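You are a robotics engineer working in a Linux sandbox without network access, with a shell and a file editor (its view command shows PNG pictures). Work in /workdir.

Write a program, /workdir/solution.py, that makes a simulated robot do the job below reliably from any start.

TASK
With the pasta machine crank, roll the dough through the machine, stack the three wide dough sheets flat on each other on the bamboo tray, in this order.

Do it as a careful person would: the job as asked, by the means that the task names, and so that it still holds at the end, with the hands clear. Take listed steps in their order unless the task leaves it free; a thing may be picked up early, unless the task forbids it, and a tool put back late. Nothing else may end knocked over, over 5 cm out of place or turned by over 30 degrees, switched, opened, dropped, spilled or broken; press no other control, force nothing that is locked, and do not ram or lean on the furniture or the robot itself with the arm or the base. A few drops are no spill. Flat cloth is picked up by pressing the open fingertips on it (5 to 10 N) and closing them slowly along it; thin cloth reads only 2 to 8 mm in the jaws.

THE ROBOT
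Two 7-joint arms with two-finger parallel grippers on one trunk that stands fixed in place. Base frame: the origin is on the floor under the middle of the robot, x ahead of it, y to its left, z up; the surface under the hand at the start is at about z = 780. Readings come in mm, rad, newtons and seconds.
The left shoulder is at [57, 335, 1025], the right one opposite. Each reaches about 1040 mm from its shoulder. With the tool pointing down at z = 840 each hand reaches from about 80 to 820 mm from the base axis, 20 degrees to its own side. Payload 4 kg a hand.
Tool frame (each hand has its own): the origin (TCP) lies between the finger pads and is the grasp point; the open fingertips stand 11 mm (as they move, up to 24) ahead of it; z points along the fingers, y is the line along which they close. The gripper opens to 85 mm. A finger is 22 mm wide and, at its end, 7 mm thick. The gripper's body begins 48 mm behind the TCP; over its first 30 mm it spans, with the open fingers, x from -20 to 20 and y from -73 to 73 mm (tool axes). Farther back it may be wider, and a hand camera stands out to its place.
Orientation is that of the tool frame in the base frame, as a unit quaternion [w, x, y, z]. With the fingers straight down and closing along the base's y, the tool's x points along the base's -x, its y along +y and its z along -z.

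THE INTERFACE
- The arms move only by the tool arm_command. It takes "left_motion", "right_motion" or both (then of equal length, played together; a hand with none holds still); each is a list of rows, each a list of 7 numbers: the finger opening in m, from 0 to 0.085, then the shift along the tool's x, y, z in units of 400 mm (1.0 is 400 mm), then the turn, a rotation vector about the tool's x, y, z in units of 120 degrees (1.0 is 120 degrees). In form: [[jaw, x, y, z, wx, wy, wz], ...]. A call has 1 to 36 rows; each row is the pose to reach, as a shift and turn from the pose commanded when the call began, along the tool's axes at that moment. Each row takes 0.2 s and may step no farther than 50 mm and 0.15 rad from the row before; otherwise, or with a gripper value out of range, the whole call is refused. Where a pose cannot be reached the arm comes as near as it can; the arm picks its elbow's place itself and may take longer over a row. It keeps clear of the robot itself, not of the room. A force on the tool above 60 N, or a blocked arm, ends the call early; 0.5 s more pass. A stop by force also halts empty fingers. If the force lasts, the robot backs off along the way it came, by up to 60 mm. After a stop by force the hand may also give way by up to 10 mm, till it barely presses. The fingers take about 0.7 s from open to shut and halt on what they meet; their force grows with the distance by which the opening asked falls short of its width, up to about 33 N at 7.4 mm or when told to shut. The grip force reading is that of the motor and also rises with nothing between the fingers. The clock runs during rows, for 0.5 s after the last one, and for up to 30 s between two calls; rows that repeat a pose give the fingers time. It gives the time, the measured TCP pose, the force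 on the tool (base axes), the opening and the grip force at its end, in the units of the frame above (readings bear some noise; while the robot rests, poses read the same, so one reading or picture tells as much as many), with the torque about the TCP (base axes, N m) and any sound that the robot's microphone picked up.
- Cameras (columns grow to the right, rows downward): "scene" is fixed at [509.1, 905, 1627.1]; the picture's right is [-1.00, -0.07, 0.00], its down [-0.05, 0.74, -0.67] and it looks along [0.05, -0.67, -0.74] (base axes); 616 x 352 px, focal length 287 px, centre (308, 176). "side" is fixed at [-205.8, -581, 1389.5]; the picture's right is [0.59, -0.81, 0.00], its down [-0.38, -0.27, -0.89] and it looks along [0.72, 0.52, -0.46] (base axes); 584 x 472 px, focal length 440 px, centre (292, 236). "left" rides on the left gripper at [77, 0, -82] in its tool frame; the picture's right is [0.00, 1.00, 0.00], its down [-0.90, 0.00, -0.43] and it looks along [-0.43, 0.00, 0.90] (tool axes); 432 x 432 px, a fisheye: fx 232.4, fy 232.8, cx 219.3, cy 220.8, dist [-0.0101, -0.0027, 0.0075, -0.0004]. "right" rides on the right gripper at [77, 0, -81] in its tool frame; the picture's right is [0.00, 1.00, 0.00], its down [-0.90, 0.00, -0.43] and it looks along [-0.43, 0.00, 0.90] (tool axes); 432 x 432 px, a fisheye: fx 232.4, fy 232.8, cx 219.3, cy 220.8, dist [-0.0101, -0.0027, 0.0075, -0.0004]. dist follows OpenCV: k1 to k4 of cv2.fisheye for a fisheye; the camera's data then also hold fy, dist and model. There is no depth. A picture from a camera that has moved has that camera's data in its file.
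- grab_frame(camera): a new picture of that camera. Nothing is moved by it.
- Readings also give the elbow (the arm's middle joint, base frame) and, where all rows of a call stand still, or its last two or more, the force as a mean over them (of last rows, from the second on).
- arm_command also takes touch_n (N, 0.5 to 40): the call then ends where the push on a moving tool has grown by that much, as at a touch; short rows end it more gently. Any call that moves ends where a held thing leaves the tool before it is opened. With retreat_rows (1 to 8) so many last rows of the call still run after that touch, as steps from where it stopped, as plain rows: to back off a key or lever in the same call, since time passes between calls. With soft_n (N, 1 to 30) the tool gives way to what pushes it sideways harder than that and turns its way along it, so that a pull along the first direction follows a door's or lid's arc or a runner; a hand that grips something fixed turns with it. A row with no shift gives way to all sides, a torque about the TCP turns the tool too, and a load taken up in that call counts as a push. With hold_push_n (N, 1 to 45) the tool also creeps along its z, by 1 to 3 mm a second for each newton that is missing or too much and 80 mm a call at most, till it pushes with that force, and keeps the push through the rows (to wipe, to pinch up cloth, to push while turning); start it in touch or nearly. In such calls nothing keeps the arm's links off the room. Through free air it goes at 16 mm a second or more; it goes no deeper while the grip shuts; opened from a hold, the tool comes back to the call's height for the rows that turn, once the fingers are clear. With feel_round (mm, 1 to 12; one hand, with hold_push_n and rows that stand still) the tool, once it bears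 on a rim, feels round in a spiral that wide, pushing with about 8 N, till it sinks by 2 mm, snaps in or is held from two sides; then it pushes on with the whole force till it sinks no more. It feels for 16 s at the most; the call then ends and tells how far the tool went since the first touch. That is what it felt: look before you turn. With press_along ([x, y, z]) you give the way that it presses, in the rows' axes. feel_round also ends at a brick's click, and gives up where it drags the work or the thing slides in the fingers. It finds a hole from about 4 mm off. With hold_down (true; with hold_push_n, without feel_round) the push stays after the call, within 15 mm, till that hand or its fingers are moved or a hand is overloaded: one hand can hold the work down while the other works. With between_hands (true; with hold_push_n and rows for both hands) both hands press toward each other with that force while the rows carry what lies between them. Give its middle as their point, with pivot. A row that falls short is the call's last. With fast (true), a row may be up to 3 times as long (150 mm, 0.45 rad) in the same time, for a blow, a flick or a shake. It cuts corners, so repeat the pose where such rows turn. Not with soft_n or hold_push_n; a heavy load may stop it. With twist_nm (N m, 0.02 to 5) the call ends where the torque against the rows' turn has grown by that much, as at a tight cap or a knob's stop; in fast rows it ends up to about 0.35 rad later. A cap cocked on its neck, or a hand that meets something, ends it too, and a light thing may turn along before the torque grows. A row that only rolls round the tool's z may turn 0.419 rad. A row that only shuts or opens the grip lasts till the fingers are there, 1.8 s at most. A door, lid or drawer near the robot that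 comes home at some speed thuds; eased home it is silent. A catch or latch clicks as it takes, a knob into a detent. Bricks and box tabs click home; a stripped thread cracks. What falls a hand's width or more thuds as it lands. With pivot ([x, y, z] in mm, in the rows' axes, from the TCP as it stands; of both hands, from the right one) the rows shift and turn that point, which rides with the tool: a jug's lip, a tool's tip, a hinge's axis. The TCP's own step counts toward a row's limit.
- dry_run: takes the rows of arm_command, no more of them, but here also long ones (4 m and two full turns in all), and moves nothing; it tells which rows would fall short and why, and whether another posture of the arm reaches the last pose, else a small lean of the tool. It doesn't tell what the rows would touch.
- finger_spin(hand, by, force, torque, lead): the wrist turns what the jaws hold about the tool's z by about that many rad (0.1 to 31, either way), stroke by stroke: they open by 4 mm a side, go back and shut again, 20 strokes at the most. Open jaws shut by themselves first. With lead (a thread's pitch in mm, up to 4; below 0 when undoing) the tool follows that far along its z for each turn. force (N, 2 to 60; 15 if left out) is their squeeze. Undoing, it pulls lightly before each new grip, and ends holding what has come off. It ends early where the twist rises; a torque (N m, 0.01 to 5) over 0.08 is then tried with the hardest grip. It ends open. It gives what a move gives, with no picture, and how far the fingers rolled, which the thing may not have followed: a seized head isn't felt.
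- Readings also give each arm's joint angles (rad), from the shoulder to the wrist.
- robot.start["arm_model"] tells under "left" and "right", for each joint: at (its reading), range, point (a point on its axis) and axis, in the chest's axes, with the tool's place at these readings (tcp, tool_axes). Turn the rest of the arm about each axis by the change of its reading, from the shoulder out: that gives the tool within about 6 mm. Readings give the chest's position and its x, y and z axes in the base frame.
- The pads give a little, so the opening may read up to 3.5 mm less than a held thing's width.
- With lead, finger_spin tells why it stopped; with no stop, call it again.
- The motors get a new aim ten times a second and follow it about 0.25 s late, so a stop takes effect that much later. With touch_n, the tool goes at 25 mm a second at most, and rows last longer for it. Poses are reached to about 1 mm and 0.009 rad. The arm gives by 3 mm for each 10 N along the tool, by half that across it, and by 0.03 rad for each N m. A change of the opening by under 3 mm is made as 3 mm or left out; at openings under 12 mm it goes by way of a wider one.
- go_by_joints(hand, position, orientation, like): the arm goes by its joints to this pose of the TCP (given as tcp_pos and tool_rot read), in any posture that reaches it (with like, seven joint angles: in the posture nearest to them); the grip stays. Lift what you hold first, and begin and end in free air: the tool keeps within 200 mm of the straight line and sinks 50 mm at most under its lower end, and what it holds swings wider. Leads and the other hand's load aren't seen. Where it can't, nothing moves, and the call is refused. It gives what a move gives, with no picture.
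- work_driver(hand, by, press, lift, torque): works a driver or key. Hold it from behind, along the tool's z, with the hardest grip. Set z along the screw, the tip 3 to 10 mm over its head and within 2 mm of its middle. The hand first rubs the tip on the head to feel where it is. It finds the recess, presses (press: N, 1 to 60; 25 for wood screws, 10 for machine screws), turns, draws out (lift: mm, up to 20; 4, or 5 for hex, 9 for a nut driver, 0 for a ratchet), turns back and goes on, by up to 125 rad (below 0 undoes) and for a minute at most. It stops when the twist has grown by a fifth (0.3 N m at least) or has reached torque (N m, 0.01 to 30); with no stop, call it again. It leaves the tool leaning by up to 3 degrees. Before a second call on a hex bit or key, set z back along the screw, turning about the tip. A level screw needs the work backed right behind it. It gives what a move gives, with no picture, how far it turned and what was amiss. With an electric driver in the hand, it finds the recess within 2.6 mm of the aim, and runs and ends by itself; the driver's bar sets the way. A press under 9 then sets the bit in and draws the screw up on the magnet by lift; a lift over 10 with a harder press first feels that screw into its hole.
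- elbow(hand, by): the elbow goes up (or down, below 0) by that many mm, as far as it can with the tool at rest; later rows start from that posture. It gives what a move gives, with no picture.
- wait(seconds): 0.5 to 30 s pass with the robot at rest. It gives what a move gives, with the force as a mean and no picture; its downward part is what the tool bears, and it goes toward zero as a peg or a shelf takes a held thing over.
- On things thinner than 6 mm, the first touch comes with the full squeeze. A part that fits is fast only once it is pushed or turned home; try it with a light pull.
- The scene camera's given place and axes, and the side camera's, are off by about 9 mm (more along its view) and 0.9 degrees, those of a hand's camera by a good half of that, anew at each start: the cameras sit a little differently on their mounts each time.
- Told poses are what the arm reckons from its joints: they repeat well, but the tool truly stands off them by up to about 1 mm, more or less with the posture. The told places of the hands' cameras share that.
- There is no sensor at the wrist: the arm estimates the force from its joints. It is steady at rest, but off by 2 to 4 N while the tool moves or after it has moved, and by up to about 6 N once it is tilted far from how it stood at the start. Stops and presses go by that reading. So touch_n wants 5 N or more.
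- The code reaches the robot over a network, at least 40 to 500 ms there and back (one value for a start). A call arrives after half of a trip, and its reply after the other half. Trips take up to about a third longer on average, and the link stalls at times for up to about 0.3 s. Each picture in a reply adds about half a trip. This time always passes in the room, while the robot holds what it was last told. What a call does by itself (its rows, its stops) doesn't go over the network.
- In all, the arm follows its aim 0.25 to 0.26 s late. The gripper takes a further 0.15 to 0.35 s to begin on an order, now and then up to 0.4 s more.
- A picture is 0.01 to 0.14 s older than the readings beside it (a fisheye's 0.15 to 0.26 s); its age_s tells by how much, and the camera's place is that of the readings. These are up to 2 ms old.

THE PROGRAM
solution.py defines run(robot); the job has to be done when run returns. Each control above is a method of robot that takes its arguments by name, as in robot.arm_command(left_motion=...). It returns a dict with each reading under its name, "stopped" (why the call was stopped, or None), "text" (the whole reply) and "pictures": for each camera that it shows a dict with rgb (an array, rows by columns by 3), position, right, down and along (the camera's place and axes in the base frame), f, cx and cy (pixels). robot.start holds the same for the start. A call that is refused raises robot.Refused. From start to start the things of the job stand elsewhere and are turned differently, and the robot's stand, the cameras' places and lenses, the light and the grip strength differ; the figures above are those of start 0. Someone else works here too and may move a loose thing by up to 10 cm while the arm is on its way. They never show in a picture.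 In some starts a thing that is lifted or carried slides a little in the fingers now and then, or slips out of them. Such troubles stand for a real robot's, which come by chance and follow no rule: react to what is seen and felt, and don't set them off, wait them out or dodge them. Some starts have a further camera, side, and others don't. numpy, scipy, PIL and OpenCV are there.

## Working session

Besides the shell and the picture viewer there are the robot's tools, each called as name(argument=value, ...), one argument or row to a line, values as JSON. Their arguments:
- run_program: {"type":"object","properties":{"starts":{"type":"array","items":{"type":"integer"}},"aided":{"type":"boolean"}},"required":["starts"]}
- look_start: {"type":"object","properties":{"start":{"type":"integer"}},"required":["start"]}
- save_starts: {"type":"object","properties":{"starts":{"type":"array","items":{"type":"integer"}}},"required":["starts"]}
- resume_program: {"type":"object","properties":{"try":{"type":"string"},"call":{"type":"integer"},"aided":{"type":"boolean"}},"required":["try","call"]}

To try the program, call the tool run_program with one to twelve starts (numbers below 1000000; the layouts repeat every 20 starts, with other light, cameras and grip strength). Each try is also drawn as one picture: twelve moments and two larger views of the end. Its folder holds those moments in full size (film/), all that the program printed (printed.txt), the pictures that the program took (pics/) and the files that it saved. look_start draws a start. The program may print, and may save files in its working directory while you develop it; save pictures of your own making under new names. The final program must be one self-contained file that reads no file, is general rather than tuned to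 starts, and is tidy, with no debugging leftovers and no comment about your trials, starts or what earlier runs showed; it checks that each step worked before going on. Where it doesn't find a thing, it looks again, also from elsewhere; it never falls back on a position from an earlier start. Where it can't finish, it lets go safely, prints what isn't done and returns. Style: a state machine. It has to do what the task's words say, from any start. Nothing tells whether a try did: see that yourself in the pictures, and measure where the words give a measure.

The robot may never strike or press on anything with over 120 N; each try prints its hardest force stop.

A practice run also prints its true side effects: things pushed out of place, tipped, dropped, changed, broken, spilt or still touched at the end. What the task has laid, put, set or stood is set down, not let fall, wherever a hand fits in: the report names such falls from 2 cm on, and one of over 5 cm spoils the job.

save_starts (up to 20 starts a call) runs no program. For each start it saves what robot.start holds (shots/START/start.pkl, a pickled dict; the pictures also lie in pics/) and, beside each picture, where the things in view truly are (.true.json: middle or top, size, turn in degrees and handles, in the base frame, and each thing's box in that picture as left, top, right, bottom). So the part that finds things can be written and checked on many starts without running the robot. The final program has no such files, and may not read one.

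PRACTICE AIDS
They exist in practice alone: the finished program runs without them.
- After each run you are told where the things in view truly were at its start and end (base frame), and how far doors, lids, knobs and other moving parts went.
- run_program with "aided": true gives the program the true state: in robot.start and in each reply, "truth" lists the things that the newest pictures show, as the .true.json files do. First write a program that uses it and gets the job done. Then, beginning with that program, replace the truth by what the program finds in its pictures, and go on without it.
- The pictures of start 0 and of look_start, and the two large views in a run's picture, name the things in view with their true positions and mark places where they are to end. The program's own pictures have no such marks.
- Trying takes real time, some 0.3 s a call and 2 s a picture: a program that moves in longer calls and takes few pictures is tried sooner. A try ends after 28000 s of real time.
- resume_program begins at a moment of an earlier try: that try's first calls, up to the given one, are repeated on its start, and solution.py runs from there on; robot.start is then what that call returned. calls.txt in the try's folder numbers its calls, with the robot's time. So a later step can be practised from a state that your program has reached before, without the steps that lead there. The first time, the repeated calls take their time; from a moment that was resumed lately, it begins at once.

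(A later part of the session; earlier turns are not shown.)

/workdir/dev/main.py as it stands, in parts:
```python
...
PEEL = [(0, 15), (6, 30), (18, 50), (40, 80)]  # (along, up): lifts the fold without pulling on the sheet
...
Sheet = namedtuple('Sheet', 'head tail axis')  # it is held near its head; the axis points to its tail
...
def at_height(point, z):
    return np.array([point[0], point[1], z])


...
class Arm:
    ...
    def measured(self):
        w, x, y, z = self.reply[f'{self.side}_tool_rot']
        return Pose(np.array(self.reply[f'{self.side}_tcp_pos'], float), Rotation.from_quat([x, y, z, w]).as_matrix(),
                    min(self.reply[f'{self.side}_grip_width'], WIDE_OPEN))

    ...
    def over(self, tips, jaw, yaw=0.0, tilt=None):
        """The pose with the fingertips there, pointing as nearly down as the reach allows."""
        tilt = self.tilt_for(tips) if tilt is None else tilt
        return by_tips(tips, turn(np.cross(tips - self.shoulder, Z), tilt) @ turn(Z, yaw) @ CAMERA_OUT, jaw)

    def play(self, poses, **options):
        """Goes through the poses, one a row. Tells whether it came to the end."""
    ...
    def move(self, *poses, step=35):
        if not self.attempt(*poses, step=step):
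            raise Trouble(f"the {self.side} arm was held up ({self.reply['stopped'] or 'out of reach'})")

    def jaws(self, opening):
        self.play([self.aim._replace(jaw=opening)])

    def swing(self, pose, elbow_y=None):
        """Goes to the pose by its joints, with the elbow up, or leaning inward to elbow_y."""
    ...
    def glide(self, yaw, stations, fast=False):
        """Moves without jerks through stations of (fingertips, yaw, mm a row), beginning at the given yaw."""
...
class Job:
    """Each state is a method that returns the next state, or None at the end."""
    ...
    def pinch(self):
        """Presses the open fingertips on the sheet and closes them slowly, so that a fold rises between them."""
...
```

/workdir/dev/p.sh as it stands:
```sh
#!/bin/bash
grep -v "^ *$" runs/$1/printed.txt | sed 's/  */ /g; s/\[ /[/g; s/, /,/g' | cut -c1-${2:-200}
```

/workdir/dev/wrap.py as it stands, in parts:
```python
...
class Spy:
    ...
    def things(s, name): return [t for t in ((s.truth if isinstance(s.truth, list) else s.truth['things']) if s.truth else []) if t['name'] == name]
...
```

run_program(
  starts=[75,78,63,66,41,42],
  aided=true,
)

```text
start 75: the program ran to its end; ended at 34 s after 12 calls; force stops 0; side effects: dough sheet is still touched; picture: runs/027_start75/film.png
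truly, at the start (base frame, mm): pasta machine crank middle [503.0, -495.0, 871.0], turned to -0.0 degrees (shut 0.0, open 360.0); flattened dough piece middle [532.0, -547.0, 901.0]; dough sheet middle [804.0, -276.0, 782.0]; dough sheet middle [740.0, -286.0, 782.0]; dough sheet middle [676.0, -285.0, 782.0]; bamboo tray middle [723.0, 479.0, 796.0], turned -90.0 degrees; dough lump middle [616.0, 74.0, 827.0]; floury dough bowl middle [608.0, 58.0, 827.0], turned -90.0 degrees; purple spatula middle [522.0, -296.0, 784.0], turned -151.0 degrees
truly, at the end (base frame, mm): pasta machine crank middle [503.0, -495.0, 871.0], turned to -0.0 degrees (shut 0.0, open 360.0); flattened dough piece middle [532.0, -547.0, 901.0]; dough sheet middle [804.0, -276.0, 782.0]; dough sheet middle [740.0, -286.0, 782.0]; dough sheet middle [673.0, -285.0, 806.0]; bamboo tray middle [723.0, 479.0, 796.0], turned -90.0 degrees; purple spatula middle [522.0, -296.0, 784.0], turned -151.0 degrees; thickness dial middle [668.0, -536.0, 880.0], turned to 45.0 degrees (shut 0.0, open 270.0); plain roller middle [566.0, -548.0, 880.0], turned to -0.0 degrees (shut 0.0, open 360.0); baking powder tub middle [750.0, -585.0, 835.0], turned 100.0 degrees; baking powder lid middle [750.0, -585.0, 884.0], turned 100.0 degrees; blue plastic basin middle [814.0, -586.0, 829.0], turned -90.0 degrees; margarine lid middle [865.0, -563.0, 866.0], turned -65.0 degrees; margarine tub middle [865.0, -563.0, 826.0], turned -65.0 degrees; right wide noodle roller middle [562.0, -617.0, 887.0], turned to 0.0 degrees (shut 0.0, open 360.0); dough ball middle [864.0, -93.0, 795.0]
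truly, parts that move: pasta machine crank turns from 0 (shut) to 360 (open) degrees: -0 at the start, -0 to -0 on the way, -0 at the end; thickness dial turns from 0 (shut) to 270 (open) degrees: 45 at the start, 45 to 45 on the way, 45 at the end; plain roller turns from 0 (shut) to 360 (open) degrees: -0 at the start, -0 to -0 on the way, -0 at the end; right wide noodle roller turns from 0 (shut) to 360 (open) degrees: 0 at the start, 0 to 0 on the way, 0 at the end; left fine noodle roller turns from 0 (shut) to 360 (open) degrees: 0 at the start, 0 to 0 on the way, 0 at the end; right fine noodle roller turns from 0 (shut) to 360 (open) degrees: 0 at the start, 0 to 0 on the way, 0 at the end

start 78: the program ran to its end; ended at 29 s after 12 calls; force stops 0; side effects: dough sheet is still touched; picture: runs/027_start78/film.png
truly, at the start (base frame, mm): pasta machine crank middle [503.0, -595.0, 871.0], turned to -0.0 degrees (shut 0.0, open 360.0); flattened dough piece middle [532.0, -647.0, 901.0]; dough sheet middle [804.0, -376.0, 782.0]; dough sheet middle [740.0, -386.0, 782.0]; dough sheet middle [676.0, -385.0, 782.0]; bamboo tray middle [680.0, 353.0, 796.0], turned -87.0 degrees; dough lump middle [616.0, -26.0, 827.0]; floury dough bowl middle [608.0, -42.0, 827.0], turned -90.0 degrees; purple spatula middle [522.0, -396.0, 784.0], turned -151.0 degrees; dough ball middle [797.0, 5.0, 797.0]
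truly, at the end (base frame, mm): pasta machine crank middle [503.0, -595.0, 871.0], turned to -0.0 degrees (shut 0.0, open 360.0); flattened dough piece middle [532.0, -647.0, 901.0]; dough sheet middle [804.0, -376.0, 782.0]; dough sheet middle [740.0, -386.0, 782.0]; dough sheet middle [675.0, -386.0, 804.0]; bamboo tray middle [680.0, 353.0, 796.0], turned -87.0 degrees; purple spatula middle [522.0, -396.0, 784.0], turned -151.0 degrees; thickness dial middle [668.0, -636.0, 880.0], turned to 45.0 degrees (shut 0.0, open 270.0); baking powder tub middle [750.0, -685.0, 835.0], turned 100.0 degrees; baking powder lid middle [750.0, -685.0, 884.0], turned 100.0 degrees; dough lump middle [616.0, -26.0, 827.0]; blue plastic basin middle [814.0, -686.0, 829.0], turned -90.0 degrees; floury dough bowl middle [608.0, -42.0, 827.0], turned -90.0 degrees; dough ball middle [864.0, -193.0, 795.0]; margarine lid middle [865.0, -663.0, 866.0], turned -65.0 degrees; margarine tub middle [865.0, -663.0, 826.0], turned -65.0 degrees
truly, parts that move: pasta machine crank turns from 0 (shut) to 360 (open) degrees: -0 at the start, -0 to -0 on the way, -0 at the end; thickness dial turns from 0 (shut) to 270 (open) degrees: 45 at the start, 45 to 45 on the way, 45 at the end; plain roller turns from 0 (shut) to 360 (open) degrees: -0 at the start, -0 to -0 on the way, -0 at the end; right wide noodle roller turns from 0 (shut) to 360 (open) degrees: 0 at the start, 0 to 0 on the way, 0 at the end

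start 63: the program ran to its end; ended at 30 s after 12 calls; force stops 0; side effects: dough sheet is still touched; picture: runs/027_start63/film.png
truly, at the start (base frame, mm): pasta machine crank middle [503.0, -445.0, 871.0], turned to -0.0 degrees (shut 0.0, open 360.0); flattened dough piece middle [532.0, -497.0, 901.0]; dough sheet middle [804.0, -226.0, 782.0]; dough sheet middle [740.0, -236.0, 782.0]; dough sheet middle [676.0, -235.0, 782.0]; bamboo tray middle [727.0, 509.0, 796.0], turned -92.0 degrees; purple spatula middle [522.0, -246.0, 784.0], turned -151.0 degrees; dough lump middle [616.0, 124.0, 827.0]; floury dough bowl middle [608.0, 108.0, 827.0], turned -90.0 degrees; plain roller middle [566.0, -498.0, 880.0], turned to -0.0 degrees (shut 0.0, open 360.0); thickness dial middle [668.0, -486.0, 880.0], turned to 45.0 degrees (shut 0.0, open 270.0); right wide noodle roller middle [562.0, -567.0, 887.0], turned to 0.0 degrees (shut 0.0, open 360.0)
truly, at the end (base frame, mm): pasta machine crank middle [503.0, -445.0, 871.0], turned to -0.0 degrees (shut 0.0, open 360.0); flattened dough piece middle [532.0, -497.0, 901.0]; dough sheet middle [804.0, -226.0, 782.0]; dough sheet middle [740.0, -236.0, 782.0]; dough sheet middle [674.0, -224.0, 806.0]; bamboo tray middle [727.0, 509.0, 796.0], turned -92.0 degrees; purple spatula middle [522.0, -246.0, 784.0], turned -151.0 degrees; thickness dial middle [668.0, -486.0, 880.0], turned to 45.0 degrees (shut 0.0, open 270.0); plain roller middle [566.0, -498.0, 880.0], turned to -0.0 degrees (shut 0.0, open 360.0); baking powder tub middle [750.0, -535.0, 835.0], turned 100.0 degrees; baking powder lid middle [750.0, -535.0, 884.0], turned 100.0 degrees; blue plastic basin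 middle [814.0, -536.0, 829.0], turned -90.0 degrees; margarine lid middle [865.0, -513.0, 866.0], turned -65.0 degrees; margarine tub middle [865.0, -513.0, 826.0], turned -65.0 degrees; right wide noodle roller middle [562.0, -567.0, 887.0], turned to 0.0 degrees (shut 0.0, open 360.0); dough ball middle [864.0, -43.0, 795.0]
truly, parts that move: pasta machine crank turns from 0 (shut) to 360 (open) degrees: -0 at the start, -0 to -0 on the way, -0 at the end; plain roller turns from 0 (shut) to 360 (open) degrees: -0 at the start, -0 to -0 on the way, -0 at the end; thickness dial turns from 0 (shut) to 270 (open) degrees: 45 at the start, 45 to 45 on the way, 45 at the end; right wide noodle roller turns from 0 (shut) to 360 (open) degrees: 0 at the start, 0 to 0 on the way, 0 at the end; left fine noodle roller turns from 0 (shut) to 360 (open) degrees: 0 at the start, 0 to 0 on the way, 0 at the end; right fine noodle roller turns from 0 (shut) to 360 (open) degrees: 0 at the start, 0 to 0 on the way, 0 at the end

start 66: the program ran to its end; ended at 29 s after 12 calls; force stops 0; side effects: dough sheet is still touched; picture: runs/027_start66/film.png
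truly, at the start (base frame, mm): pasta machine crank middle [503.0, -495.0, 871.0], turned to -0.0 degrees (shut 0.0, open 360.0); flattened dough piece middle [532.0, -547.0, 901.0]; dough sheet middle [804.0, -276.0, 782.0]; dough sheet middle [740.0, -286.0, 782.0]; dough sheet middle [676.0, -285.0, 782.0]; bamboo tray middle [599.0, 461.0, 796.0], turned -89.0 degrees; purple spatula middle [522.0, -296.0, 784.0], turned -151.0 degrees; plain roller middle [566.0, -548.0, 880.0], turned to -0.0 degrees (shut 0.0, open 360.0); dough lump middle [616.0, 74.0, 827.0]; floury dough bowl middle [608.0, 58.0, 827.0], turned -90.0 degrees; thickness dial middle [668.0, -536.0, 880.0], turned to 45.0 degrees (shut 0.0, open 270.0); left wide noodle roller middle [563.0, -600.0, 887.0], turned to 0.0 degrees (shut 0.0, open 360.0); right wide noodle roller middle [562.0, -617.0, 887.0], turned to 0.0 degrees (shut 0.0, open 360.0); left fine noodle roller middle [561.0, -635.0, 887.0], turned to 0.0 degrees (shut 0.0, open 360.0); right fine noodle roller middle [560.0, -652.0, 887.0], turned to 0.0 degrees (shut 0.0, open 360.0)
truly, at the end (base frame, mm): pasta machine crank middle [503.0, -495.0, 871.0], turned to -0.0 degrees (shut 0.0, open 360.0); flattened dough piece middle [532.0, -547.0, 901.0]; dough sheet middle [804.0, -276.0, 782.0]; dough sheet middle [740.0, -286.0, 782.0]; dough sheet middle [675.0, -285.0, 808.0]; bamboo tray middle [599.0, 461.0, 796.0], turned -89.0 degrees; purple spatula middle [522.0, -296.0, 784.0], turned -151.0 degrees; thickness dial middle [668.0, -536.0, 880.0], turned to 45.0 degrees (shut 0.0, open 270.0); plain roller middle [566.0, -548.0, 880.0], turned to -0.0 degrees (shut 0.0, open 360.0); baking powder tub middle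 [750.0, -585.0, 835.0], turned 100.0 degrees; baking powder lid middle [750.0, -585.0, 884.0], turned 100.0 degrees; left wide noodle roller middle [563.0, -600.0, 887.0], turned to 0.0 degrees (shut 0.0, open 360.0); blue plastic basin middle [814.0, -586.0, 829.0], turned -90.0 degrees; dough ball middle [864.0, -93.0, 795.0]; margarine lid middle [865.0, -563.0, 866.0], turned -65.0 degrees; margarine tub middle [865.0, -563.0, 826.0], turned -65.0 degrees
truly, parts that move: pasta machine crank turns from 0 (shut) to 360 (open) degrees: -0 at the start, -0 to -0 on the way, -0 at the end; plain roller turns from 0 (shut) to 360 (open) degrees: -0 at the start, -0 to -0 on the way, -0 at the end; thickness dial turns from 0 (shut) to 270 (open) degrees: 45 at the start, 45 to 45 on the way, 45 at the end; left wide noodle roller turns from 0 (shut) to 360 (open) degrees: 0 at the start, 0 to 0 on the way, 0 at the end; right wide noodle roller turns from 0 (shut) to 360 (open) degrees: 0 at the start, 0 to 0 on the way, 0 at the end; left fine noodle roller turns from 0 (shut) to 360 (open) degrees: 0 at the start, 0 to 0 on the way, 0 at the end; right fine noodle roller turns from 0 (shut) to 360 (open) degrees: 0 at the start, 0 to 0 on the way, 0 at the end

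start 41: the program ran to its end; ended at 32 s after 12 calls; force stops 0; side effects: dough sheet is still touched; picture: runs/027_start41/film.png
truly, at the start (base frame, mm): pasta machine crank middle [503.0, -495.0, 871.0], turned to -0.0 degrees (shut 0.0, open 360.0); flattened dough piece middle [532.0, -547.0, 901.0]; dough sheet middle [804.0, -276.0, 782.0]; dough sheet middle [740.0, -286.0, 782.0]; dough sheet middle [676.0, -285.0, 782.0]; bamboo tray middle [636.0, 440.0, 796.0], turned -83.0 degrees; purple spatula middle [522.0, -296.0, 784.0], turned -151.0 degrees; plain roller middle [566.0, -548.0, 880.0], turned to -0.0 degrees (shut 0.0, open 360.0); dough lump middle [616.0, 74.0, 827.0]; floury dough bowl middle [608.0, 58.0, 827.0], turned -90.0 degrees; thickness dial middle [668.0, -536.0, 880.0], turned to 45.0 degrees (shut 0.0, open 270.0); left wide noodle roller middle [563.0, -600.0, 887.0], turned to 0.0 degrees (shut 0.0, open 360.0); right wide noodle roller middle [562.0, -617.0, 887.0], turned to 0.0 degrees (shut 0.0, open 360.0); left fine noodle roller middle [561.0, -635.0, 887.0], turned to 0.0 degrees (shut 0.0, open 360.0); right fine noodle roller middle [560.0, -652.0, 887.0], turned to 0.0 degrees (shut 0.0, open 360.0); baking powder lid middle [750.0, -585.0, 884.0], turned 100.0 degrees
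truly, at the end (base frame, mm): pasta machine crank middle [503.0, -495.0, 871.0], turned to -0.0 degrees (shut 0.0, open 360.0); flattened dough piece middle [532.0, -547.0, 901.0]; dough sheet middle [804.0, -276.0, 782.0]; dough sheet middle [740.0, -286.0, 782.0]; dough sheet middle [674.0, -284.0, 806.0]; bamboo tray middle [636.0, 440.0, 796.0], turned -83.0 degrees; purple spatula middle [522.0, -296.0, 784.0], turned -151.0 degrees; thickness dial middle [668.0, -536.0, 880.0], turned to 45.0 degrees (shut 0.0, open 270.0); plain roller middle [566.0, -548.0, 880.0], turned to -0.0 degrees (shut 0.0, open 360.0); baking powder tub middle [750.0, -585.0, 835.0], turned 100.0 degrees; baking powder lid middle [750.0, -585.0, 884.0], turned 100.0 degrees; left wide noodle roller middle [563.0, -600.0, 887.0], turned to 0.0 degrees (shut 0.0, open 360.0); blue plastic basin middle [814.0, -586.0, 829.0], turned -90.0 degrees; dough ball middle [864.0, -93.0, 795.0]; margarine lid middle [865.0, -563.0, 866.0], turned -65.0 degrees; margarine tub middle [865.0, -563.0, 826.0], turned -65.0 degrees
truly, parts that move: pasta machine crank turns from 0 (shut) to 360 (open) degrees: -0 at the start, -0 to -0 on the way, -0 at the end; plain roller turns from 0 (shut) to 360 (open) degrees: -0 at the start, -0 to -0 on the way, -0 at the end; thickness dial turns from 0 (shut) to 270 (open) degrees: 45 at the start, 45 to 45 on the way, 45 at the end; left wide noodle roller turns from 0 (shut) to 360 (open) degrees: 0 at the start, 0 to 0 on the way, 0 at the end; right wide noodle roller turns from 0 (shut) to 360 (open) degrees: 0 at the start, 0 to 0 on the way, 0 at the end; left fine noodle roller turns from 0 (shut) to 360 (open) degrees: 0 at the start, 0 to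 0 on the way, 0 at the end; right fine noodle roller turns from 0 (shut) to 360 (open) degrees: 0 at the start, 0 to 0 on the way, 0 at the end

start 42: the program ran to its end; ended at 27 s after 12 calls; force stops 0; side effects: none; picture: runs/027_start42/film.png
truly, at the start (base frame, mm): pasta machine crank middle [503.0, -495.0, 871.0], turned to -0.0 degrees (shut 0.0, open 360.0); flattened dough piece middle [532.0, -547.0, 901.0]; dough sheet middle [804.0, -276.0, 782.0]; dough sheet middle [740.0, -286.0, 782.0]; dough sheet middle [676.0, -285.0, 782.0]; bamboo tray middle [645.0, 463.0, 796.0], turned -94.0 degrees; dough lump middle [616.0, 74.0, 827.0]; floury dough bowl middle [608.0, 58.0, 827.0], turned -90.0 degrees; purple spatula middle [522.0, -296.0, 784.0], turned -151.0 degrees; plain roller middle [566.0, -548.0, 880.0], turned to -0.0 degrees (shut 0.0, open 360.0); left wide noodle roller middle [563.0, -600.0, 887.0], turned to 0.0 degrees (shut 0.0, open 360.0); thickness dial middle [668.0, -536.0, 880.0], turned to 45.0 degrees (shut 0.0, open 270.0); right wide noodle roller middle [562.0, -617.0, 887.0], turned to 0.0 degrees (shut 0.0, open 360.0); left fine noodle roller middle [561.0, -635.0, 887.0], turned to 0.0 degrees (shut 0.0, open 360.0); right fine noodle roller middle [560.0, -652.0, 887.0], turned to 0.0 degrees (shut 0.0, open 360.0); dough ball middle [797.0, 105.0, 797.0]
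truly, at the end (base frame, mm): pasta machine crank middle [503.0, -495.0, 871.0], turned to -0.0 degrees (shut 0.0, open 360.0); flattened dough piece middle [532.0, -547.0, 901.0]; dough sheet middle [804.0, -276.0, 782.0]; dough sheet middle [740.0, -286.0, 782.0]; dough sheet middle [680.0, -290.0, 799.0]; bamboo tray middle [645.0, 463.0, 796.0], turned -94.0 degrees; purple spatula middle [522.0, -296.0, 784.0], turned -151.0 degrees; thickness dial middle [668.0, -536.0, 880.0], turned to 45.0 degrees (shut 0.0, open 270.0); plain roller middle [566.0, -548.0, 880.0], turned to -0.0 degrees (shut 0.0, open 360.0); baking powder tub middle [750.0, -585.0, 835.0], turned 100.0 degrees; baking powder lid middle [750.0, -585.0, 884.0], turned 100.0 degrees; dough lump middle [616.0, 74.0, 827.0]; floury dough bowl middle [608.0, 58.0, 827.0], turned -90.0 degrees; blue plastic basin middle [814.0, -586.0, 829.0], turned -90.0 degrees; dough ball middle [864.0, -93.0, 795.0]; margarine lid middle [865.0, -563.0, 866.0], turned -65.0 degrees
truly, parts that move: pasta machine crank turns from 0 (shut) to 360 (open) degrees: -0 at the start, -0 to -0 on the way, -0 at the end; plain roller turns from 0 (shut) to 360 (open) degrees: -0 at the start, -0 to -0 on the way, -0 at the end; left wide noodle roller turns from 0 (shut) to 360 (open) degrees: 0 at the start, 0 to 0 on the way, 0 at the end; thickness dial turns from 0 (shut) to 270 (open) degrees: 45 at the start, 45 to 45 on the way, 45 at the end; right wide noodle roller turns from 0 (shut) to 360 (open) degrees: 0 at the start, 0 to 0 on the way, 0 at the end; left fine noodle roller turns from 0 (shut) to 360 (open) degrees: 0 at the start, 0 to 0 on the way, 0 at the end; right fine noodle roller turns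 from 0 (shut) to 360 (open) degrees: 0 at the start, 0 to 0 on the way, 0 at the end
```

```bash
cd /workdir; for s in 75 78 63 66 41 42; do echo "== $s"; bash dev/p.sh 027_start$s 200; done
```

```text
== 75
46h6 4.8/1.9 d8 3.0/3.7 d9 | 0.0/35.1 d8 w168 STUCK d11
== 78
58h8 7.2/1.0 d12 1.1/19.5 d11 | 0.8/20.0 d14 w183 STUCK d18
== 63
46h6 7.2/0.7 d7 2.5/5.1 d8 | 2.5/4.5 d8 w141 STUCK d10
== 66
58h8 6.8/0.6 d12 0.4/38.4 d12 | 0.0/38.4 d12 w164 STUCK d15
== 41
58h11 6.1/1.1 d12 0.0/28.6 d10 | 0.0/28.3 d11 w213 STUCK d15
== 42
58h8 5.2/1.7 d13 0.4/29.0 d12 | 0.4/28.0 d11 w164 STUCK d20
```

```bash
cd /workdir; grep -n "def grip" -A16 dev/e17.py | cut -c1-220; for s in 20 23 27 29 35 38; do bash dev/p.sh 020_start$s 170 | grep "/" | head -4; done; for s in 20 23; do bash dev/p.sh 021_start$s 330 | head -14; done; cat dev/e18.py | cut -c1-200 | head -40
```

```text
5.5/1.7 [5.8] 5.9/0.1 [4.8] 3.3/3.9 lift 3.3/2.9 Lh136 carry 7.4s 3.0/2.5 top91 [29,32,154,167] | laid 3.0/2.3 free 21.8/0.1 top22 [-27,-19,159,167] | stamped 38.9/0.0 to
5.2/2.1 [5.8] 4.8/0.0 [4.8] 4.4/0.1 [3.8] 2.2/5.7 lift 4.1/0.0 Lh136 LOST
5.2/2.1 [5.8] 5.5/0.1 [4.8] 3.3/2.8 lift 3.3/2.0 Lh132 carry 7.2s 3.3/2.0 top97 [31,41,130,151] | laid 3.0/1.5 free 21.8/0.1 top33 [-8,-7,127,148] | stamped 41.1/0.1 top1
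7.5/1.2 [5.8] 6.0/0.7 [4.8] 3.9/2.8 lift 3.9/1.9 Lh136 carry 6.7s 3.6/1.9 top87 [34,41,131,140] | laid 3.6/0.9 free 21.6/0.0 top20 [-13,-4,136,140] | stamped 40.8/0.1 top
8.1/1.2 [5.8] 6.0/1.7 lift 6.0/0.7 Lh136 carry 6.7s 5.7/0.4 top88 [35,35,131,132] | laid 5.7/0.3 free 21.6/0.0 top28 [-14,-3,131,132] | stamped 39.9/0.0 top20 [-12,-3,132
7.2/1.0 [5.8] 5.1/0.8 [4.8] 5.1/1.4 [3.8] 2.4/7.1 lift 2.7/0.0 Lh132 LOST
7.0/1.2 [5.8] 5.5/1.1 [4.8] 4.7/0.1 [3.8] 3.1/2.8 lift 3.1/2.2 Lh136 carry 6.9s 3.1/1.8 top87 [32,34,153,165] | laid 2.7/1.6 free 21.8/0.1 top18 [-29,-17,157,164] | stamp
6.6/0.9 [5.8] 5.9/1.1 [4.8] 4.7/2.5 lift 4.3/1.5 Lh137 carry 6.7s 4.3/1.0 top90 [33,36,152,155] | laid 4.3/0.4 free 22.2/0.2 top25 [-16,-14,151,155] | stamped 39.8/0.1 to
6.2/1.4 [5.8] 4.7/1.6 lift 4.7/1.3 Lh131 carry 6.7s 4.7/0.1 top92 [26,33,137,156] | laid 4.7/0.8 free 21.4/0.2 top31 [-21,-5,132,152] | stamped 40.2/0.0 top20 [-21,-11,13
5.5/1.7 [5.8] 5.1/0.4 [4.8] 4.4/0.2 [3.8] 3.6/0.4 lift 4.0/0.7 Lh136 carry 6.7s 3.6/0.7 top91 [30,35,130,146] | laid 3.6/0.5 free 21.7/0.1 top21 [-28,-15,130,146] | stamp
5.1/3.2 [5.8] 6.1/1.6 lift 4.8/0.3 Lh136 carry 2.6s 4.8/0.1 top11 [-28,-16,130,146] row 7 (right hand): the held thing left | DROPPED stopped in row 7 (right hand): the h
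6.7/1.2 [5.8] 5.8/1.7 lift 5.8/0.6 Lh136 carry 6.7s 5.8/0.3 top88 [34,34,149,162] | laid 5.1/1.0 free 22.4/0.0 top20 [-9,-6,149,162] | stamped 38.4/0.1 top10 [-8,-7,149,1
7.0/1.1 [5.8] 5.1/1.7 lift 4.8/1.5 Lh136 carry 6.7s 4.8/0.4 top92 [26,27,153,154] | laid 4.8/0.5 free 21.8/0.0 top28 [-22,-14,150,153] | stamped 39.7/0.1 top15 [-22,-18,1
7.7/0.1 [5.8] 5.8/0.3 [4.8] 3.8/2.4 lift 3.5/1.7 Lh132 carry 6.7s 3.5/0.7 top89 [22,31,130,152] | laid 3.5/1.0 free 21.8/0.0 top28 [-25,-15,126,149] | stamped 38.7/0.1 to
5.1/2.1 [5.8] 5.1/0.1 [4.8] 3.2/2.2 lift 2.9/2.4 Lh136 carry 6.9s 2.9/1.5 top95 [23,30,152,165] | laid 2.9/2.0 free 22.1/0.0 top22 [-32,-14,152,165] | stamped 40.3/0.0 to
4.5/1.9 [5.8] 5.8/0.1 [4.8] 3.2/2.4 lift 2.9/2.0 Lh136 carry 6.9s 2.9/1.7 top104 [27,30,150,151] | laid 2.9/1.6 free 22.1/0.1 top31 [-28,-19,148,151] | stamped 40.6/0.1 t
6.1/0.6 [5.8] 5.8/0.1 [4.8] 3.2/3.3 lift 2.9/2.1 Lh132 carry 7.0s 2.9/1.3 top101 [22,28,132,153] | laid 2.9/2.1 free 22.1/0.0 top35 [-22,-20,136,150] | stamped 40.6/0.0 t
dz 0
[16 1.5s] 16.3/0.1 [5.5 1.4s] 4.8/0.1 4.8/0.0 4.8/0.1 
[16 1.3s] 15.9/0.1 [3.8 1.4s] 3.7/0.0 3.7/0.1 3.7/0.0 
[16 1.3s] 15.5/0.1 [3.0 1.4s] 3.7/0.1 3.7/0.0 3.7/0.1 
[16 1.4s] 16.3/0.0 [2.5 1.4s] 3.0/0.0 3.0/0.1 3.0/0.1 
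[12 1.3s] 11.8/0.0 [5.5 1.4s] 5.9/0.1 5.9/0.2 5.9/0.2 
[12 1.2s] 11.8/0.1 [3.8 1.3s] 4.1/0.0 4.1/0.0 4.1/0.1 
[12 1.5s] 11.8/0.0 [3.0 1.5s] 1.9/0.0 1.9/0.1 1.9/0.0 
[12 1.7s] 11.8/0.0 [2.5 1.2s] 2.2/0.1 2.2/0.1 2.2/0.1 
[9 1.3s] 8.9/0.1 [5.5 1.5s] 5.5/0.1 5.5/0.1 5.5/0.0 
[9 1.5s] 9.6/0.1 [3.8 1.3s] 3.3/0.0 3.3/0.1 3.3/0.1 
[9 1.4s] 8.5/0.1 [3.0 1.7s] 2.2/0.1 2.2/0.1 2.2/0.0 
[9 1.4s] 8.9/0.0 [2.5 1.3s] 1.9/0.0 1.9/0.0 1.9/0.0 
dz 2
dz 0
[16 1.8s] 15.6/0.0 [5.5 1.3s] 5.1/0.1 5.1/0.1 5.1/0.1 
[16 1.3s] 16.5/0.1 [3.8 1.3s] 4.8/0.1 4.8/0.0 4.8/0.0 
[16 1.3s] 15.6/0.1 [3.0 1.3s] 3.6/0.0 3.6/0.1 3.6/0.0 
[16 1.3s] 15.6/0.1 [2.5 1.3s] 3.3/0.1 3.3/0.0 3.3/0.0 
[12 1.3s] 12.3/0.1 [5.5 1.4s] 4.8/0.0 4.8/0.0 4.8/0.0 
[12 1.3s] 11.7/0.1 [3.8 1.3s] 3.3/0.0 3.3/0.0 3.3/0.1 
[12 1.3s] 12.3/0.0 [3.0 1.4s] 2.7/0.0 2.7/0.0 2.7/0.0 
[12 1.1s] 11.7/0.1 [2.5 1.3s] 1.5/0.1 1.5/0.0 1.5/0.0 
[9 1.3s] 8.7/0.0 [5.5 1.7s] 6.0/0.0 6.0/0.1 6.0/0.1 
[9 1.5s] 8.1/0.1 [3.8 2.0s] 4.5/0.1 4.5/0.1 4.5/0.2 
[9 1.1s] 9.3/0.1 [3.0 1.3s] 2.4/0.1 2.4/0.1 2.4/0.0 
[9 1.1s] 8.7/0.0 [2.5 1.1s] 1.5/0.1 1.5/0.1 1.5/0.1 
dz 2
def run_(robot):
    b = Bot(robot); h = 'right'; p, R = b.cmd[h]
    def wg(): l = b.last; return f"{l[h + '_grip_width']}/{l[h + '_grasp_force']}"
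    def go(w, dz=0):
        t = b.last['time']; b.play({h: [(p + Z * dz, R, w)]}); print(f"[{w} {b.last['time']-t:.1f}s]", wg(), end=' ')
    def wait(n):
        for _ in range(n): b.take(robot.wait(seconds=.5)); print(wg(), end=' ')
    for dz in (0, 2):
        print('dz', dz)
        for wide in (16, 12, 9):
            for g in (5.5, 3.8, 3.0, 2.5):
                go(wide, dz); go(g); wait(2); print()
    for g in (5.5, 4.5, 3.5, 3.0):
        go(16); go(6.5); go(g); wait(3); print()
```

```bash
cd /workdir && cat > dev/e21.py <<'E'

def run(robot):
    try: run_(robot)
    except Exception: print(traceback.format_exc()[-600:])
    print(' ' * 2500)
def run_(robot):
    robot = Spy(robot); j = Job(robot); a = j.right; Arm.jaws = _jaws; T0 = time.time()
    n = int(robot.start['left_tcp_pos'][1])
    xs = sorted(t['centre'][0] for t in robot.things('dough sheet')); a.swing(a.over(np.array([600, -330, 1000.]), 85))
    wg = lambda: f'{a.measured.jaw}/{a.squeeze}'
    def still(w): w = round(max(w, 2.4), 1); a.play([a.aim._replace(jaw=w)] * 4); print(f's{w}:{wg()}', end=' ')
    for sgn in (1, -1):
        for i in range(3):
            S = lambda: min(robot.things('dough sheet'), key=lambda t: abs(t['centre'][0] - xs[i]))
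            c = np.array(S()['corners']); c = c[np.argsort(sgn * c[:, 1])]; ax = sgn * Y
            head = at_height(c[:2].mean(0) - 5 * ax, 780); j.sheet = Sheet(head, head + 190 * ax, ax); j.fold = None
            globals()['yaw_of'] = lambda d: 0.0
            j.pinch(); v = n % 3; n += 1; print(f'\nV{v} {wg()}', end=' ')
            if v == 0 and a.squeeze > 1: still(a.measured.jaw - 0.5)
            else:
                for gap in (5.8, 5.0, 4.5, 4.1, 3.7):
                    a.jaws(gap + 6.5); a.jaws(gap); print(f'[{gap}]{wg()}', end=' ')
                    if a.squeeze > 1.7: break
                still(a.measured.jaw - (0.9 if v == 2 else 0.4))
            peel = [(j.fold + k * ax + z * Z, 0, 18) for k, z in PEEL]
            ok = a.glide(0, peel); print('|', wg(), end=' ')
            for k in range(2):
                p = a.aim; ok = ok and a.play([p._replace(tcp=p.tcp + d * (Z + ax)) for d in (15, 25, 25, 25, 15, 0)]); print(wg(), end=' ')
                if not ok or S()['top_z'] < 840: ok = False; print('LOST', end=' '); break
            a.glide(0, peel[2:0:-1] + ([(j.fold + 9 * Z, 0, 18)] if ok else []))
            if ok and sgn < 0:
                for k in range(2):
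                    if a.squeeze < 5: still(a.aim.jaw - 0.7)
            a.jaws(24); a.move(a.over(j.fold + 55 * Z, 24), step=12)
            if S()['top_z'] > 822: print('STUCK'); return
            if time.time() - T0 > 1100: return
E
cat dev/main.py dev/wrap.py dev/e21.py > solution.py
```

```text
(no output)
```

run_program(
  starts=[75,78,63,46,49],
  aided=true,
)

```text
start 75: the program ran to its end; ended at 182 s after 87 calls; force stops 0; side effects: none; picture: runs/028_start75/film.png
truly, at the start (base frame, mm): pasta machine crank middle [503.0, -495.0, 871.0], turned to -0.0 degrees (shut 0.0, open 360.0); flattened dough piece middle [532.0, -547.0, 901.0]; dough sheet middle [804.0, -276.0, 782.0]; dough sheet middle [740.0, -286.0, 782.0]; dough sheet middle [676.0, -285.0, 782.0]; bamboo tray middle [723.0, 479.0, 796.0], turned -90.0 degrees; dough lump middle [616.0, 74.0, 827.0]; floury dough bowl middle [608.0, 58.0, 827.0], turned -90.0 degrees; purple spatula middle [522.0, -296.0, 784.0], turned -151.0 degrees
truly, at the end (base frame, mm): pasta machine crank middle [503.0, -495.0, 871.0], turned to -0.0 degrees (shut 0.0, open 360.0); flattened dough piece middle [532.0, -547.0, 901.0]; dough sheet middle [802.0, -281.0, 786.0]; dough sheet middle [737.0, -287.0, 785.0]; dough sheet middle [670.0, -287.0, 783.0]; bamboo tray middle [723.0, 479.0, 796.0], turned -90.0 degrees; dough ball middle [864.0, -93.0, 795.0]; dough ball middle [910.0, -85.0, 795.0]; dough ball middle [862.0, -39.0, 795.0]; dough ball middle [909.0, -37.0, 796.0]; dough ball middle [867.0, 9.0, 797.0]; dough ball middle [911.0, 16.0, 796.0]; purple spatula middle [517.0, -298.0, 784.0], turned -153.0 degrees; dough ball middle [811.0,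 57.0, 797.0]; dough ball middle [859.0, 54.0, 795.0]; dough ball middle [906.0, 64.0, 797.0]
truly, parts that move: pasta machine crank turns from 0 (shut) to 360 (open) degrees: -0 at the start, -0 to -0 on the way, -0 at the end; thickness dial turns from 0 (shut) to 270 (open) degrees: 45 at the start, 45 to 45 on the way, 45 at the end; plain roller turns from 0 (shut) to 360 (open) degrees: -0 at the start, -0 to -0 on the way, -0 at the end; right wide noodle roller turns from 0 (shut) to 360 (open) degrees: 0 at the start, 0 to 0 on the way, 0 at the end; left fine noodle roller turns from 0 (shut) to 360 (open) degrees: 0 at the start, 0 to 0 on the way, 0 at the end; right fine noodle roller turns from 0 (shut) to 360 (open) degrees: 0 at the start, 0 to 0 on the way, 0 at the end

start 78: the program ran to its end; ended at 183 s after 89 calls; force stops 0; side effects: none; picture: runs/028_start78/film.png
truly, at the start (base frame, mm): pasta machine crank middle [503.0, -595.0, 871.0], turned to -0.0 degrees (shut 0.0, open 360.0); flattened dough piece middle [532.0, -647.0, 901.0]; dough sheet middle [804.0, -376.0, 782.0]; dough sheet middle [740.0, -386.0, 782.0]; dough sheet middle [676.0, -385.0, 782.0]; bamboo tray middle [680.0, 353.0, 796.0], turned -87.0 degrees; dough lump middle [616.0, -26.0, 827.0]; floury dough bowl middle [608.0, -42.0, 827.0], turned -90.0 degrees; purple spatula middle [522.0, -396.0, 784.0], turned -151.0 degrees; dough ball middle [797.0, 5.0, 797.0]
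truly, at the end (base frame, mm): pasta machine crank middle [503.0, -595.0, 871.0], turned to -0.0 degrees (shut 0.0, open 360.0); flattened dough piece middle [532.0, -647.0, 901.0]; dough sheet middle [805.0, -376.0, 785.0]; dough sheet middle [736.0, -390.0, 784.0]; dough sheet middle [669.0, -383.0, 783.0]; bamboo tray middle [680.0, 353.0, 796.0], turned -87.0 degrees; dough ball middle [864.0, -193.0, 795.0]; dough ball middle [910.0, -185.0, 795.0]; dough ball middle [862.0, -139.0, 795.0]; dough ball middle [909.0, -137.0, 796.0]; dough ball middle [867.0, -91.0, 797.0]; dough ball middle [911.0, -84.0, 796.0]; purple spatula middle [517.0, -398.0, 784.0], turned -153.0 degrees; dough ball middle [811.0, -43.0, 797.0]; dough ball middle [859.0, -46.0, 795.0]; dough lump middle [616.0, -26.0, 827.0]
truly, parts that move: pasta machine crank turns from 0 (shut) to 360 (open) degrees: -0 at the start, -0 to -0 on the way, -0 at the end; thickness dial turns from 0 (shut) to 270 (open) degrees: 45 at the start, 45 to 45 on the way, 45 at the end; plain roller turns from 0 (shut) to 360 (open) degrees: -0 at the start, -0 to -0 on the way, -0 at the end; right wide noodle roller turns from 0 (shut) to 360 (open) degrees: 0 at the start, 0 to 0 on the way, 0 at the end

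start 63: the program ran to its end; ended at 123 s after 67 calls; force stops 0; side effects: dough sheet is still touched; picture: runs/028_start63/film.png
truly, at the start (base frame, mm): pasta machine crank middle [503.0, -445.0, 871.0], turned to -0.0 degrees (shut 0.0, open 360.0); flattened dough piece middle [532.0, -497.0, 901.0]; dough sheet middle [804.0, -226.0, 782.0]; dough sheet middle [740.0, -236.0, 782.0]; dough sheet middle [676.0, -235.0, 782.0]; bamboo tray middle [727.0, 509.0, 796.0], turned -92.0 degrees; purple spatula middle [522.0, -246.0, 784.0], turned -151.0 degrees; dough lump middle [616.0, 124.0, 827.0]; floury dough bowl middle [608.0, 108.0, 827.0], turned -90.0 degrees; plain roller middle [566.0, -498.0, 880.0], turned to -0.0 degrees (shut 0.0, open 360.0); thickness dial middle [668.0, -486.0, 880.0], turned to 45.0 degrees (shut 0.0, open 270.0); right wide noodle roller middle [562.0, -567.0, 887.0], turned to 0.0 degrees (shut 0.0, open 360.0)
truly, at the end (base frame, mm): pasta machine crank middle [503.0, -445.0, 871.0], turned to -0.0 degrees (shut 0.0, open 360.0); flattened dough piece middle [532.0, -497.0, 901.0]; dough sheet middle [805.0, -221.0, 783.0]; dough sheet middle [736.0, -229.0, 784.0]; dough sheet middle [672.0, -230.0, 805.0]; bamboo tray middle [727.0, 509.0, 796.0], turned -92.0 degrees; purple spatula middle [519.0, -247.0, 784.0], turned -153.0 degrees; dough ball middle [864.0, -43.0, 795.0]; dough ball middle [862.0, 11.0, 795.0]; dough ball middle [910.0, -35.0, 795.0]; thickness dial middle [668.0, -486.0, 880.0], turned to 45.0 degrees (shut 0.0, open 270.0); floury dough bowl middle [608.0, 108.0, 827.0], turned -90.0 degrees; dough ball middle [909.0, 13.0, 796.0]; dough ball middle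 [867.0, 59.0, 797.0]; dough lump middle [616.0, 124.0, 827.0]; dough ball middle [811.0, 107.0, 797.0]
truly, parts that move: pasta machine crank turns from 0 (shut) to 360 (open) degrees: -0 at the start, -0 to -0 on the way, -0 at the end; plain roller turns from 0 (shut) to 360 (open) degrees: -0 at the start, -0 to -0 on the way, -0 at the end; thickness dial turns from 0 (shut) to 270 (open) degrees: 45 at the start, 45 to 45 on the way, 45 at the end; right wide noodle roller turns from 0 (shut) to 360 (open) degrees: 0 at the start, 0 to 0 on the way, 0 at the end; left fine noodle roller turns from 0 (shut) to 360 (open) degrees: 0 at the start, 0 to 0 on the way, 0 at the end; right fine noodle roller turns from 0 (shut) to 360 (open) degrees: 0 at the start, 0 to 0 on the way, 0 at the end

start 46: the program ran to its end; ended at 166 s after 91 calls; force stops 0; side effects: dough sheet is still touched; picture: runs/028_start46/film.png
truly, at the start (base frame, mm): pasta machine crank middle [503.0, -495.0, 871.0], turned to -0.0 degrees (shut 0.0, open 360.0); flattened dough piece middle [532.0, -547.0, 901.0]; dough sheet middle [804.0, -276.0, 782.0]; dough sheet middle [740.0, -286.0, 782.0]; dough sheet middle [676.0, -285.0, 782.0]; bamboo tray middle [599.0, 461.0, 796.0], turned -89.0 degrees; purple spatula middle [522.0, -296.0, 784.0], turned -151.0 degrees; dough lump middle [616.0, 74.0, 827.0]; floury dough bowl middle [608.0, 58.0, 827.0], turned -90.0 degrees; plain roller middle [566.0, -548.0, 880.0], turned to -0.0 degrees (shut 0.0, open 360.0); rested dough strip middle [727.0, 322.0, 791.0], its own corners [[644.0, 339.0, 791.0], [644.0, 310.0, 791.0], [810.0, 305.0, 790.0], [810.0, 334.0, 791.0]], 100% lying open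; thickness dial middle [668.0, -536.0, 880.0], turned to 45.0 degrees (shut 0.0, open 270.0); rested dough strip middle [738.0, 360.0, 791.0], its own corners [[663.0, 372.0, 790.0], [664.0, 347.0, 790.0], [812.0, 348.0, 790.0], [812.0, 373.0, 790.0]], 100% lying open; rested dough strip middle [722.0, 398.0, 791.0], its own corners [[633.0, 411.0, 790.0], [634.0, 380.0, 791.0], [811.0, 385.0, 791.0], [810.0, 416.0, 791.0]], 100% lying open; left wide noodle roller middle [563.0, -600.0, 887.0], turned to 0.0 degrees (shut 0.0, open 360.0); dough ball middle [797.0, 105.0, 797.0]
truly, at the end (base frame, mm): pasta machine crank middle [503.0, -495.0, 871.0], turned to -0.0 degrees (shut 0.0, open 360.0); flattened dough piece middle [532.0, -547.0, 901.0]; dough sheet middle [800.0, -282.0, 802.0]; dough sheet middle [735.0, -288.0, 786.0]; dough sheet middle [671.0, -287.0, 784.0]; bamboo tray middle [599.0, 461.0, 796.0], turned -89.0 degrees; dough ball middle [864.0, -93.0, 795.0]; dough ball middle [910.0, -85.0, 795.0]; dough ball middle [862.0, -39.0, 795.0]; dough ball middle [909.0, -37.0, 796.0]; dough ball middle [867.0, 9.0, 797.0]; dough ball middle [911.0, 16.0, 796.0]; dough lump middle [616.0, 74.0, 827.0]; purple spatula middle [516.0, -299.0, 784.0], turned -151.0 degrees; floury dough bowl middle [608.0, 58.0, 827.0], turned -90.0 degrees; dough ball middle [811.0, 57.0, 797.0]
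truly, parts that move: pasta machine crank turns from 0 (shut) to 360 (open) degrees: -0 at the start, -0 to -0 on the way, -0 at the end; plain roller turns from 0 (shut) to 360 (open) degrees: -0 at the start, -0 to -0 on the way, -0 at the end; thickness dial turns from 0 (shut) to 270 (open) degrees: 45 at the start, 45 to 45 on the way, 45 at the end; left wide noodle roller turns from 0 (shut) to 360 (open) degrees: 0 at the start, 0 to 0 on the way, 0 at the end; right wide noodle roller turns from 0 (shut) to 360 (open) degrees: 0 at the start, 0 to 0 on the way, 0 at the end; left fine noodle roller turns from 0 (shut) to 360 (open) degrees: 0 at the start, 0 to 0 on the way, 0 at the end

start 49: the program ran to its end; ended at 169 s after 91 calls; force stops 0; side effects: none; picture: runs/028_start49/film.png
truly, at the start (base frame, mm): pasta machine crank middle [503.0, -395.0, 871.0], turned to -0.0 degrees (shut 0.0, open 360.0); flattened dough piece middle [532.0, -447.0, 901.0]; dough sheet middle [804.0, -176.0, 782.0]; dough sheet middle [740.0, -186.0, 782.0]; dough sheet middle [676.0, -185.0, 782.0]; bamboo tray middle [672.0, 536.0, 796.0], turned -86.0 degrees; floury dough bowl middle [608.0, 158.0, 827.0], turned -90.0 degrees; dough lump middle [616.0, 174.0, 827.0]; purple spatula middle [522.0, -196.0, 784.0], turned -151.0 degrees; plain roller middle [566.0, -448.0, 880.0], turned to -0.0 degrees (shut 0.0, open 360.0); thickness dial middle [668.0, -436.0, 880.0], turned to 45.0 degrees (shut 0.0, open 270.0)
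truly, at the end (base frame, mm): pasta machine crank middle [503.0, -395.0, 871.0], turned to -0.0 degrees (shut 0.0, open 360.0); flattened dough piece middle [532.0, -447.0, 901.0]; dough sheet middle [803.0, -180.0, 784.0]; dough sheet middle [735.0, -189.0, 785.0]; dough sheet middle [669.0, -187.0, 784.0]; bamboo tray middle [672.0, 536.0, 796.0], turned -86.0 degrees; dough ball middle [864.0, 7.0, 795.0]; dough ball middle [910.0, 15.0, 795.0]; dough ball middle [862.0, 61.0, 795.0]; dough ball middle [909.0, 63.0, 796.0]; dough ball middle [867.0, 109.0, 797.0]; dough ball middle [911.0, 116.0, 796.0]; purple spatula middle [517.0, -198.0, 784.0], turned -154.0 degrees; dough ball middle [811.0, 157.0, 797.0]; pepper packet middle [813.0, -426.0, 820.0]; dough ball middle [859.0, 154.0, 795.0]
truly, parts that move: pasta machine crank turns from 0 (shut) to 360 (open) degrees: -0 at the start, -0 to -0 on the way, -0 at the end; plain roller turns from 0 (shut) to 360 (open) degrees: -0 at the start, -0 to -0 on the way, -0 at the end; thickness dial turns from 0 (shut) to 270 (open) degrees: 45 at the start, 45 to 45 on the way, 45 at the end; right wide noodle roller turns from 0 (shut) to 360 (open) degrees: 0 at the start, 0 to 0 on the way, 0 at the end; left fine noodle roller turns from 0 (shut) to 360 (open) degrees: 0 at the start, 0 to 0 on the way, 0 at the end; right fine noodle roller turns from 0 (shut) to 360 (open) degrees: 0 at the start, 0 to 0 on the way, 0 at the end
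```

```bash
cd /workdir; for s in 75 78 63 46 49; do echo "== $s"; bash dev/p.sh 028_start$s 200; done
```

```text
== 75
V0 6.3/1.5 s5.8:6.3/0.8 | 6.3/0.6 6.3/0.0 6.3/0.1 
V1 5.9/1.6 [5.8]3.7/6.8 s3.3:4.1/2.8 | 4.1/2.3 4.1/2.5 4.1/2.5 
V2 5.2/1.3 [5.8]3.7/3.8 s2.8:3.3/3.8 | 3.3/2.8 3.3/3.0 3.3/2.8 
V0 4.4/1.9 s3.9:4.4/1.4 | 4.4/1.2 4.4/1.0 4.4/1.1 s3.2:3.0/1.8 s2.5:3.0/2.1 
V1 5.5/1.9 [5.8]4.4/3.3 s4.0:4.1/3.0 | 4.1/2.0 4.1/1.2 4.1/1.7 s3.3:4.1/1.1 s2.6:3.0/1.7 
V2 5.9/1.9 [5.8]4.1/5.8 s3.2:4.1/5.5 | 3.7/4.0 3.3/3.3 3.3/3.0 s2.5:3.3/3.4 s2.4:3.3/3.3 
== 78
V2 7.2/0.7 [5.8]3.6/3.0 s2.7:3.6/3.1 | 3.6/2.4 3.2/2.3 3.2/2.0 
V0 7.6/0.6 [5.8]4.8/2.8 s4.4:4.4/2.8 | 4.0/1.4 4.0/1.2 4.0/1.4 
V1 6.1/1.7 [5.8]3.6/3.2 s3.2:4.0/1.3 | 4.0/1.4 4.0/1.3 4.0/1.7 
V2 6.1/1.1 [5.8]4.0/4.8 s3.1:3.6/3.1 | 3.2/2.9 3.2/2.5 3.2/2.7 s2.4:3.2/2.7 s2.4:3.2/2.6 
V0 6.8/1.1 s6.3:6.8/1.3 | 6.5/0.3 6.5/0.6 6.1/0.6 s5.6:6.1/0.2 << row 4 the held thing left the tool; t>> s4.9:5.1/0.0 
V1 6.5/0.5 [5.8]4.4/3.0 s4.0:4.0/2.4 | 3.6/2.7 3.6/2.4 3.6/1.6 s3.3:3.6/1.7 s2.6:3.6/2.0 
== 63
V2 7.2/0.9 [5.8]4.8/2.2 s3.9:4.8/1.9 | 4.5/1.1 4.5/0.6 4.5/0.8 
V0 8.0/0.9 [5.8]4.8/0.0 [5.0]4.0/2.0 s3.6:4.0/1.3 | 4.0/1.1 4.0/1.1 4.0/0.8 
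V1 7.5/0.2 [5.8]6.0/1.2 [5.0]4.5/2.8 s4.1:4.5/2.3 | 4.0/1.5 4.0/1.5 4.0/1.4 
V2 7.5/0.2 [5.8]5.5/1.2 [5.0]5.2/1.5 [4.5]4.8/1.9 s3.9:4.8/1.6 | 4.8/0.3 4.8/0.8 4.8/0.9 s3.2:3.2/1.5 s2.5:3.2/1.8 STUCK
== 46
V0 5.6/1.1 s5.1:5.6/1.3 | 5.6/0.5 5.6/1.3 5.6/0.6 
V1 6.5/1.0 [5.8]4.3/5.4 s3.9:4.0/4.5 | 3.6/2.7 3.6/3.2 3.6/2.7 
V2 5.2/1.7 [5.8]3.6/3.7 s2.7:3.6/2.7 | 3.2/2.2 3.2/2.3 3.2/2.4 
V0 5.6/1.5 s5.1:5.6/2.0 | 5.6/0.4 5.2/1.0 5.2/0.7 << row 4 the held thing left the tool; t>> s4.4:4.0/0.5 s3.7:4.0/0.2 
V1 5.2/1.5 [5.8]4.0/1.3 [5.0]5.9/0.1 [4.5]2.9/4.0 s2.5:2.9/4.1 | 2.9/3.5 2.9/3.3 2.9/3.5 s2.4:2.9/3.2 s2.4:2.9/3.0 
V2 6.8/2.7 [5.8]4.3/4.6 s3.4:4.0/4.0 | 3.6/2.2 3.6/2.2 3.6/2.1 s2.7:3.6/2.5 s2.4:3.6/2.5 STUCK
== 49
V0 4.4/1.8 s3.9:4.4/2.1 | 4.4/0.7 4.4/1.4 4.4/0.8 
V1 6.8/1.4 [5.8]4.4/2.4 s4.0:4.4/2.4 | 4.0/1.4 4.0/1.3 4.0/1.4 
V2 5.9/1.1 [5.8]3.3/3.9 s2.4:3.3/3.7 | 2.9/3.6 2.9/3.0 2.9/2.5 
V0 6.8/1.6 s6.3:6.8/1.5 | 6.4/0.2 6.4/0.5 6.4/0.0 s5.6:6.4/0.0 << row 4 the held thing left the tool; t>> s4.9:5.3/0.6 
V1 5.9/1.7 [5.8]5.3/0.0 [5.0]5.5/1.1 [4.5]3.3/3.8 s2.9:3.3/3.4 | 2.9/3.2 2.9/3.0 2.9/3.4 s2.4:2.9/3.5 s2.4:2.9/2.6 
V2 6.8/1.1 [5.8]4.4/2.4 s3.5:4.0/2.8 | 3.5/1.8 3.5/1.7 3.5/1.1 s2.8:3.5/1.2 s2.4:2.4/1.7 
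```

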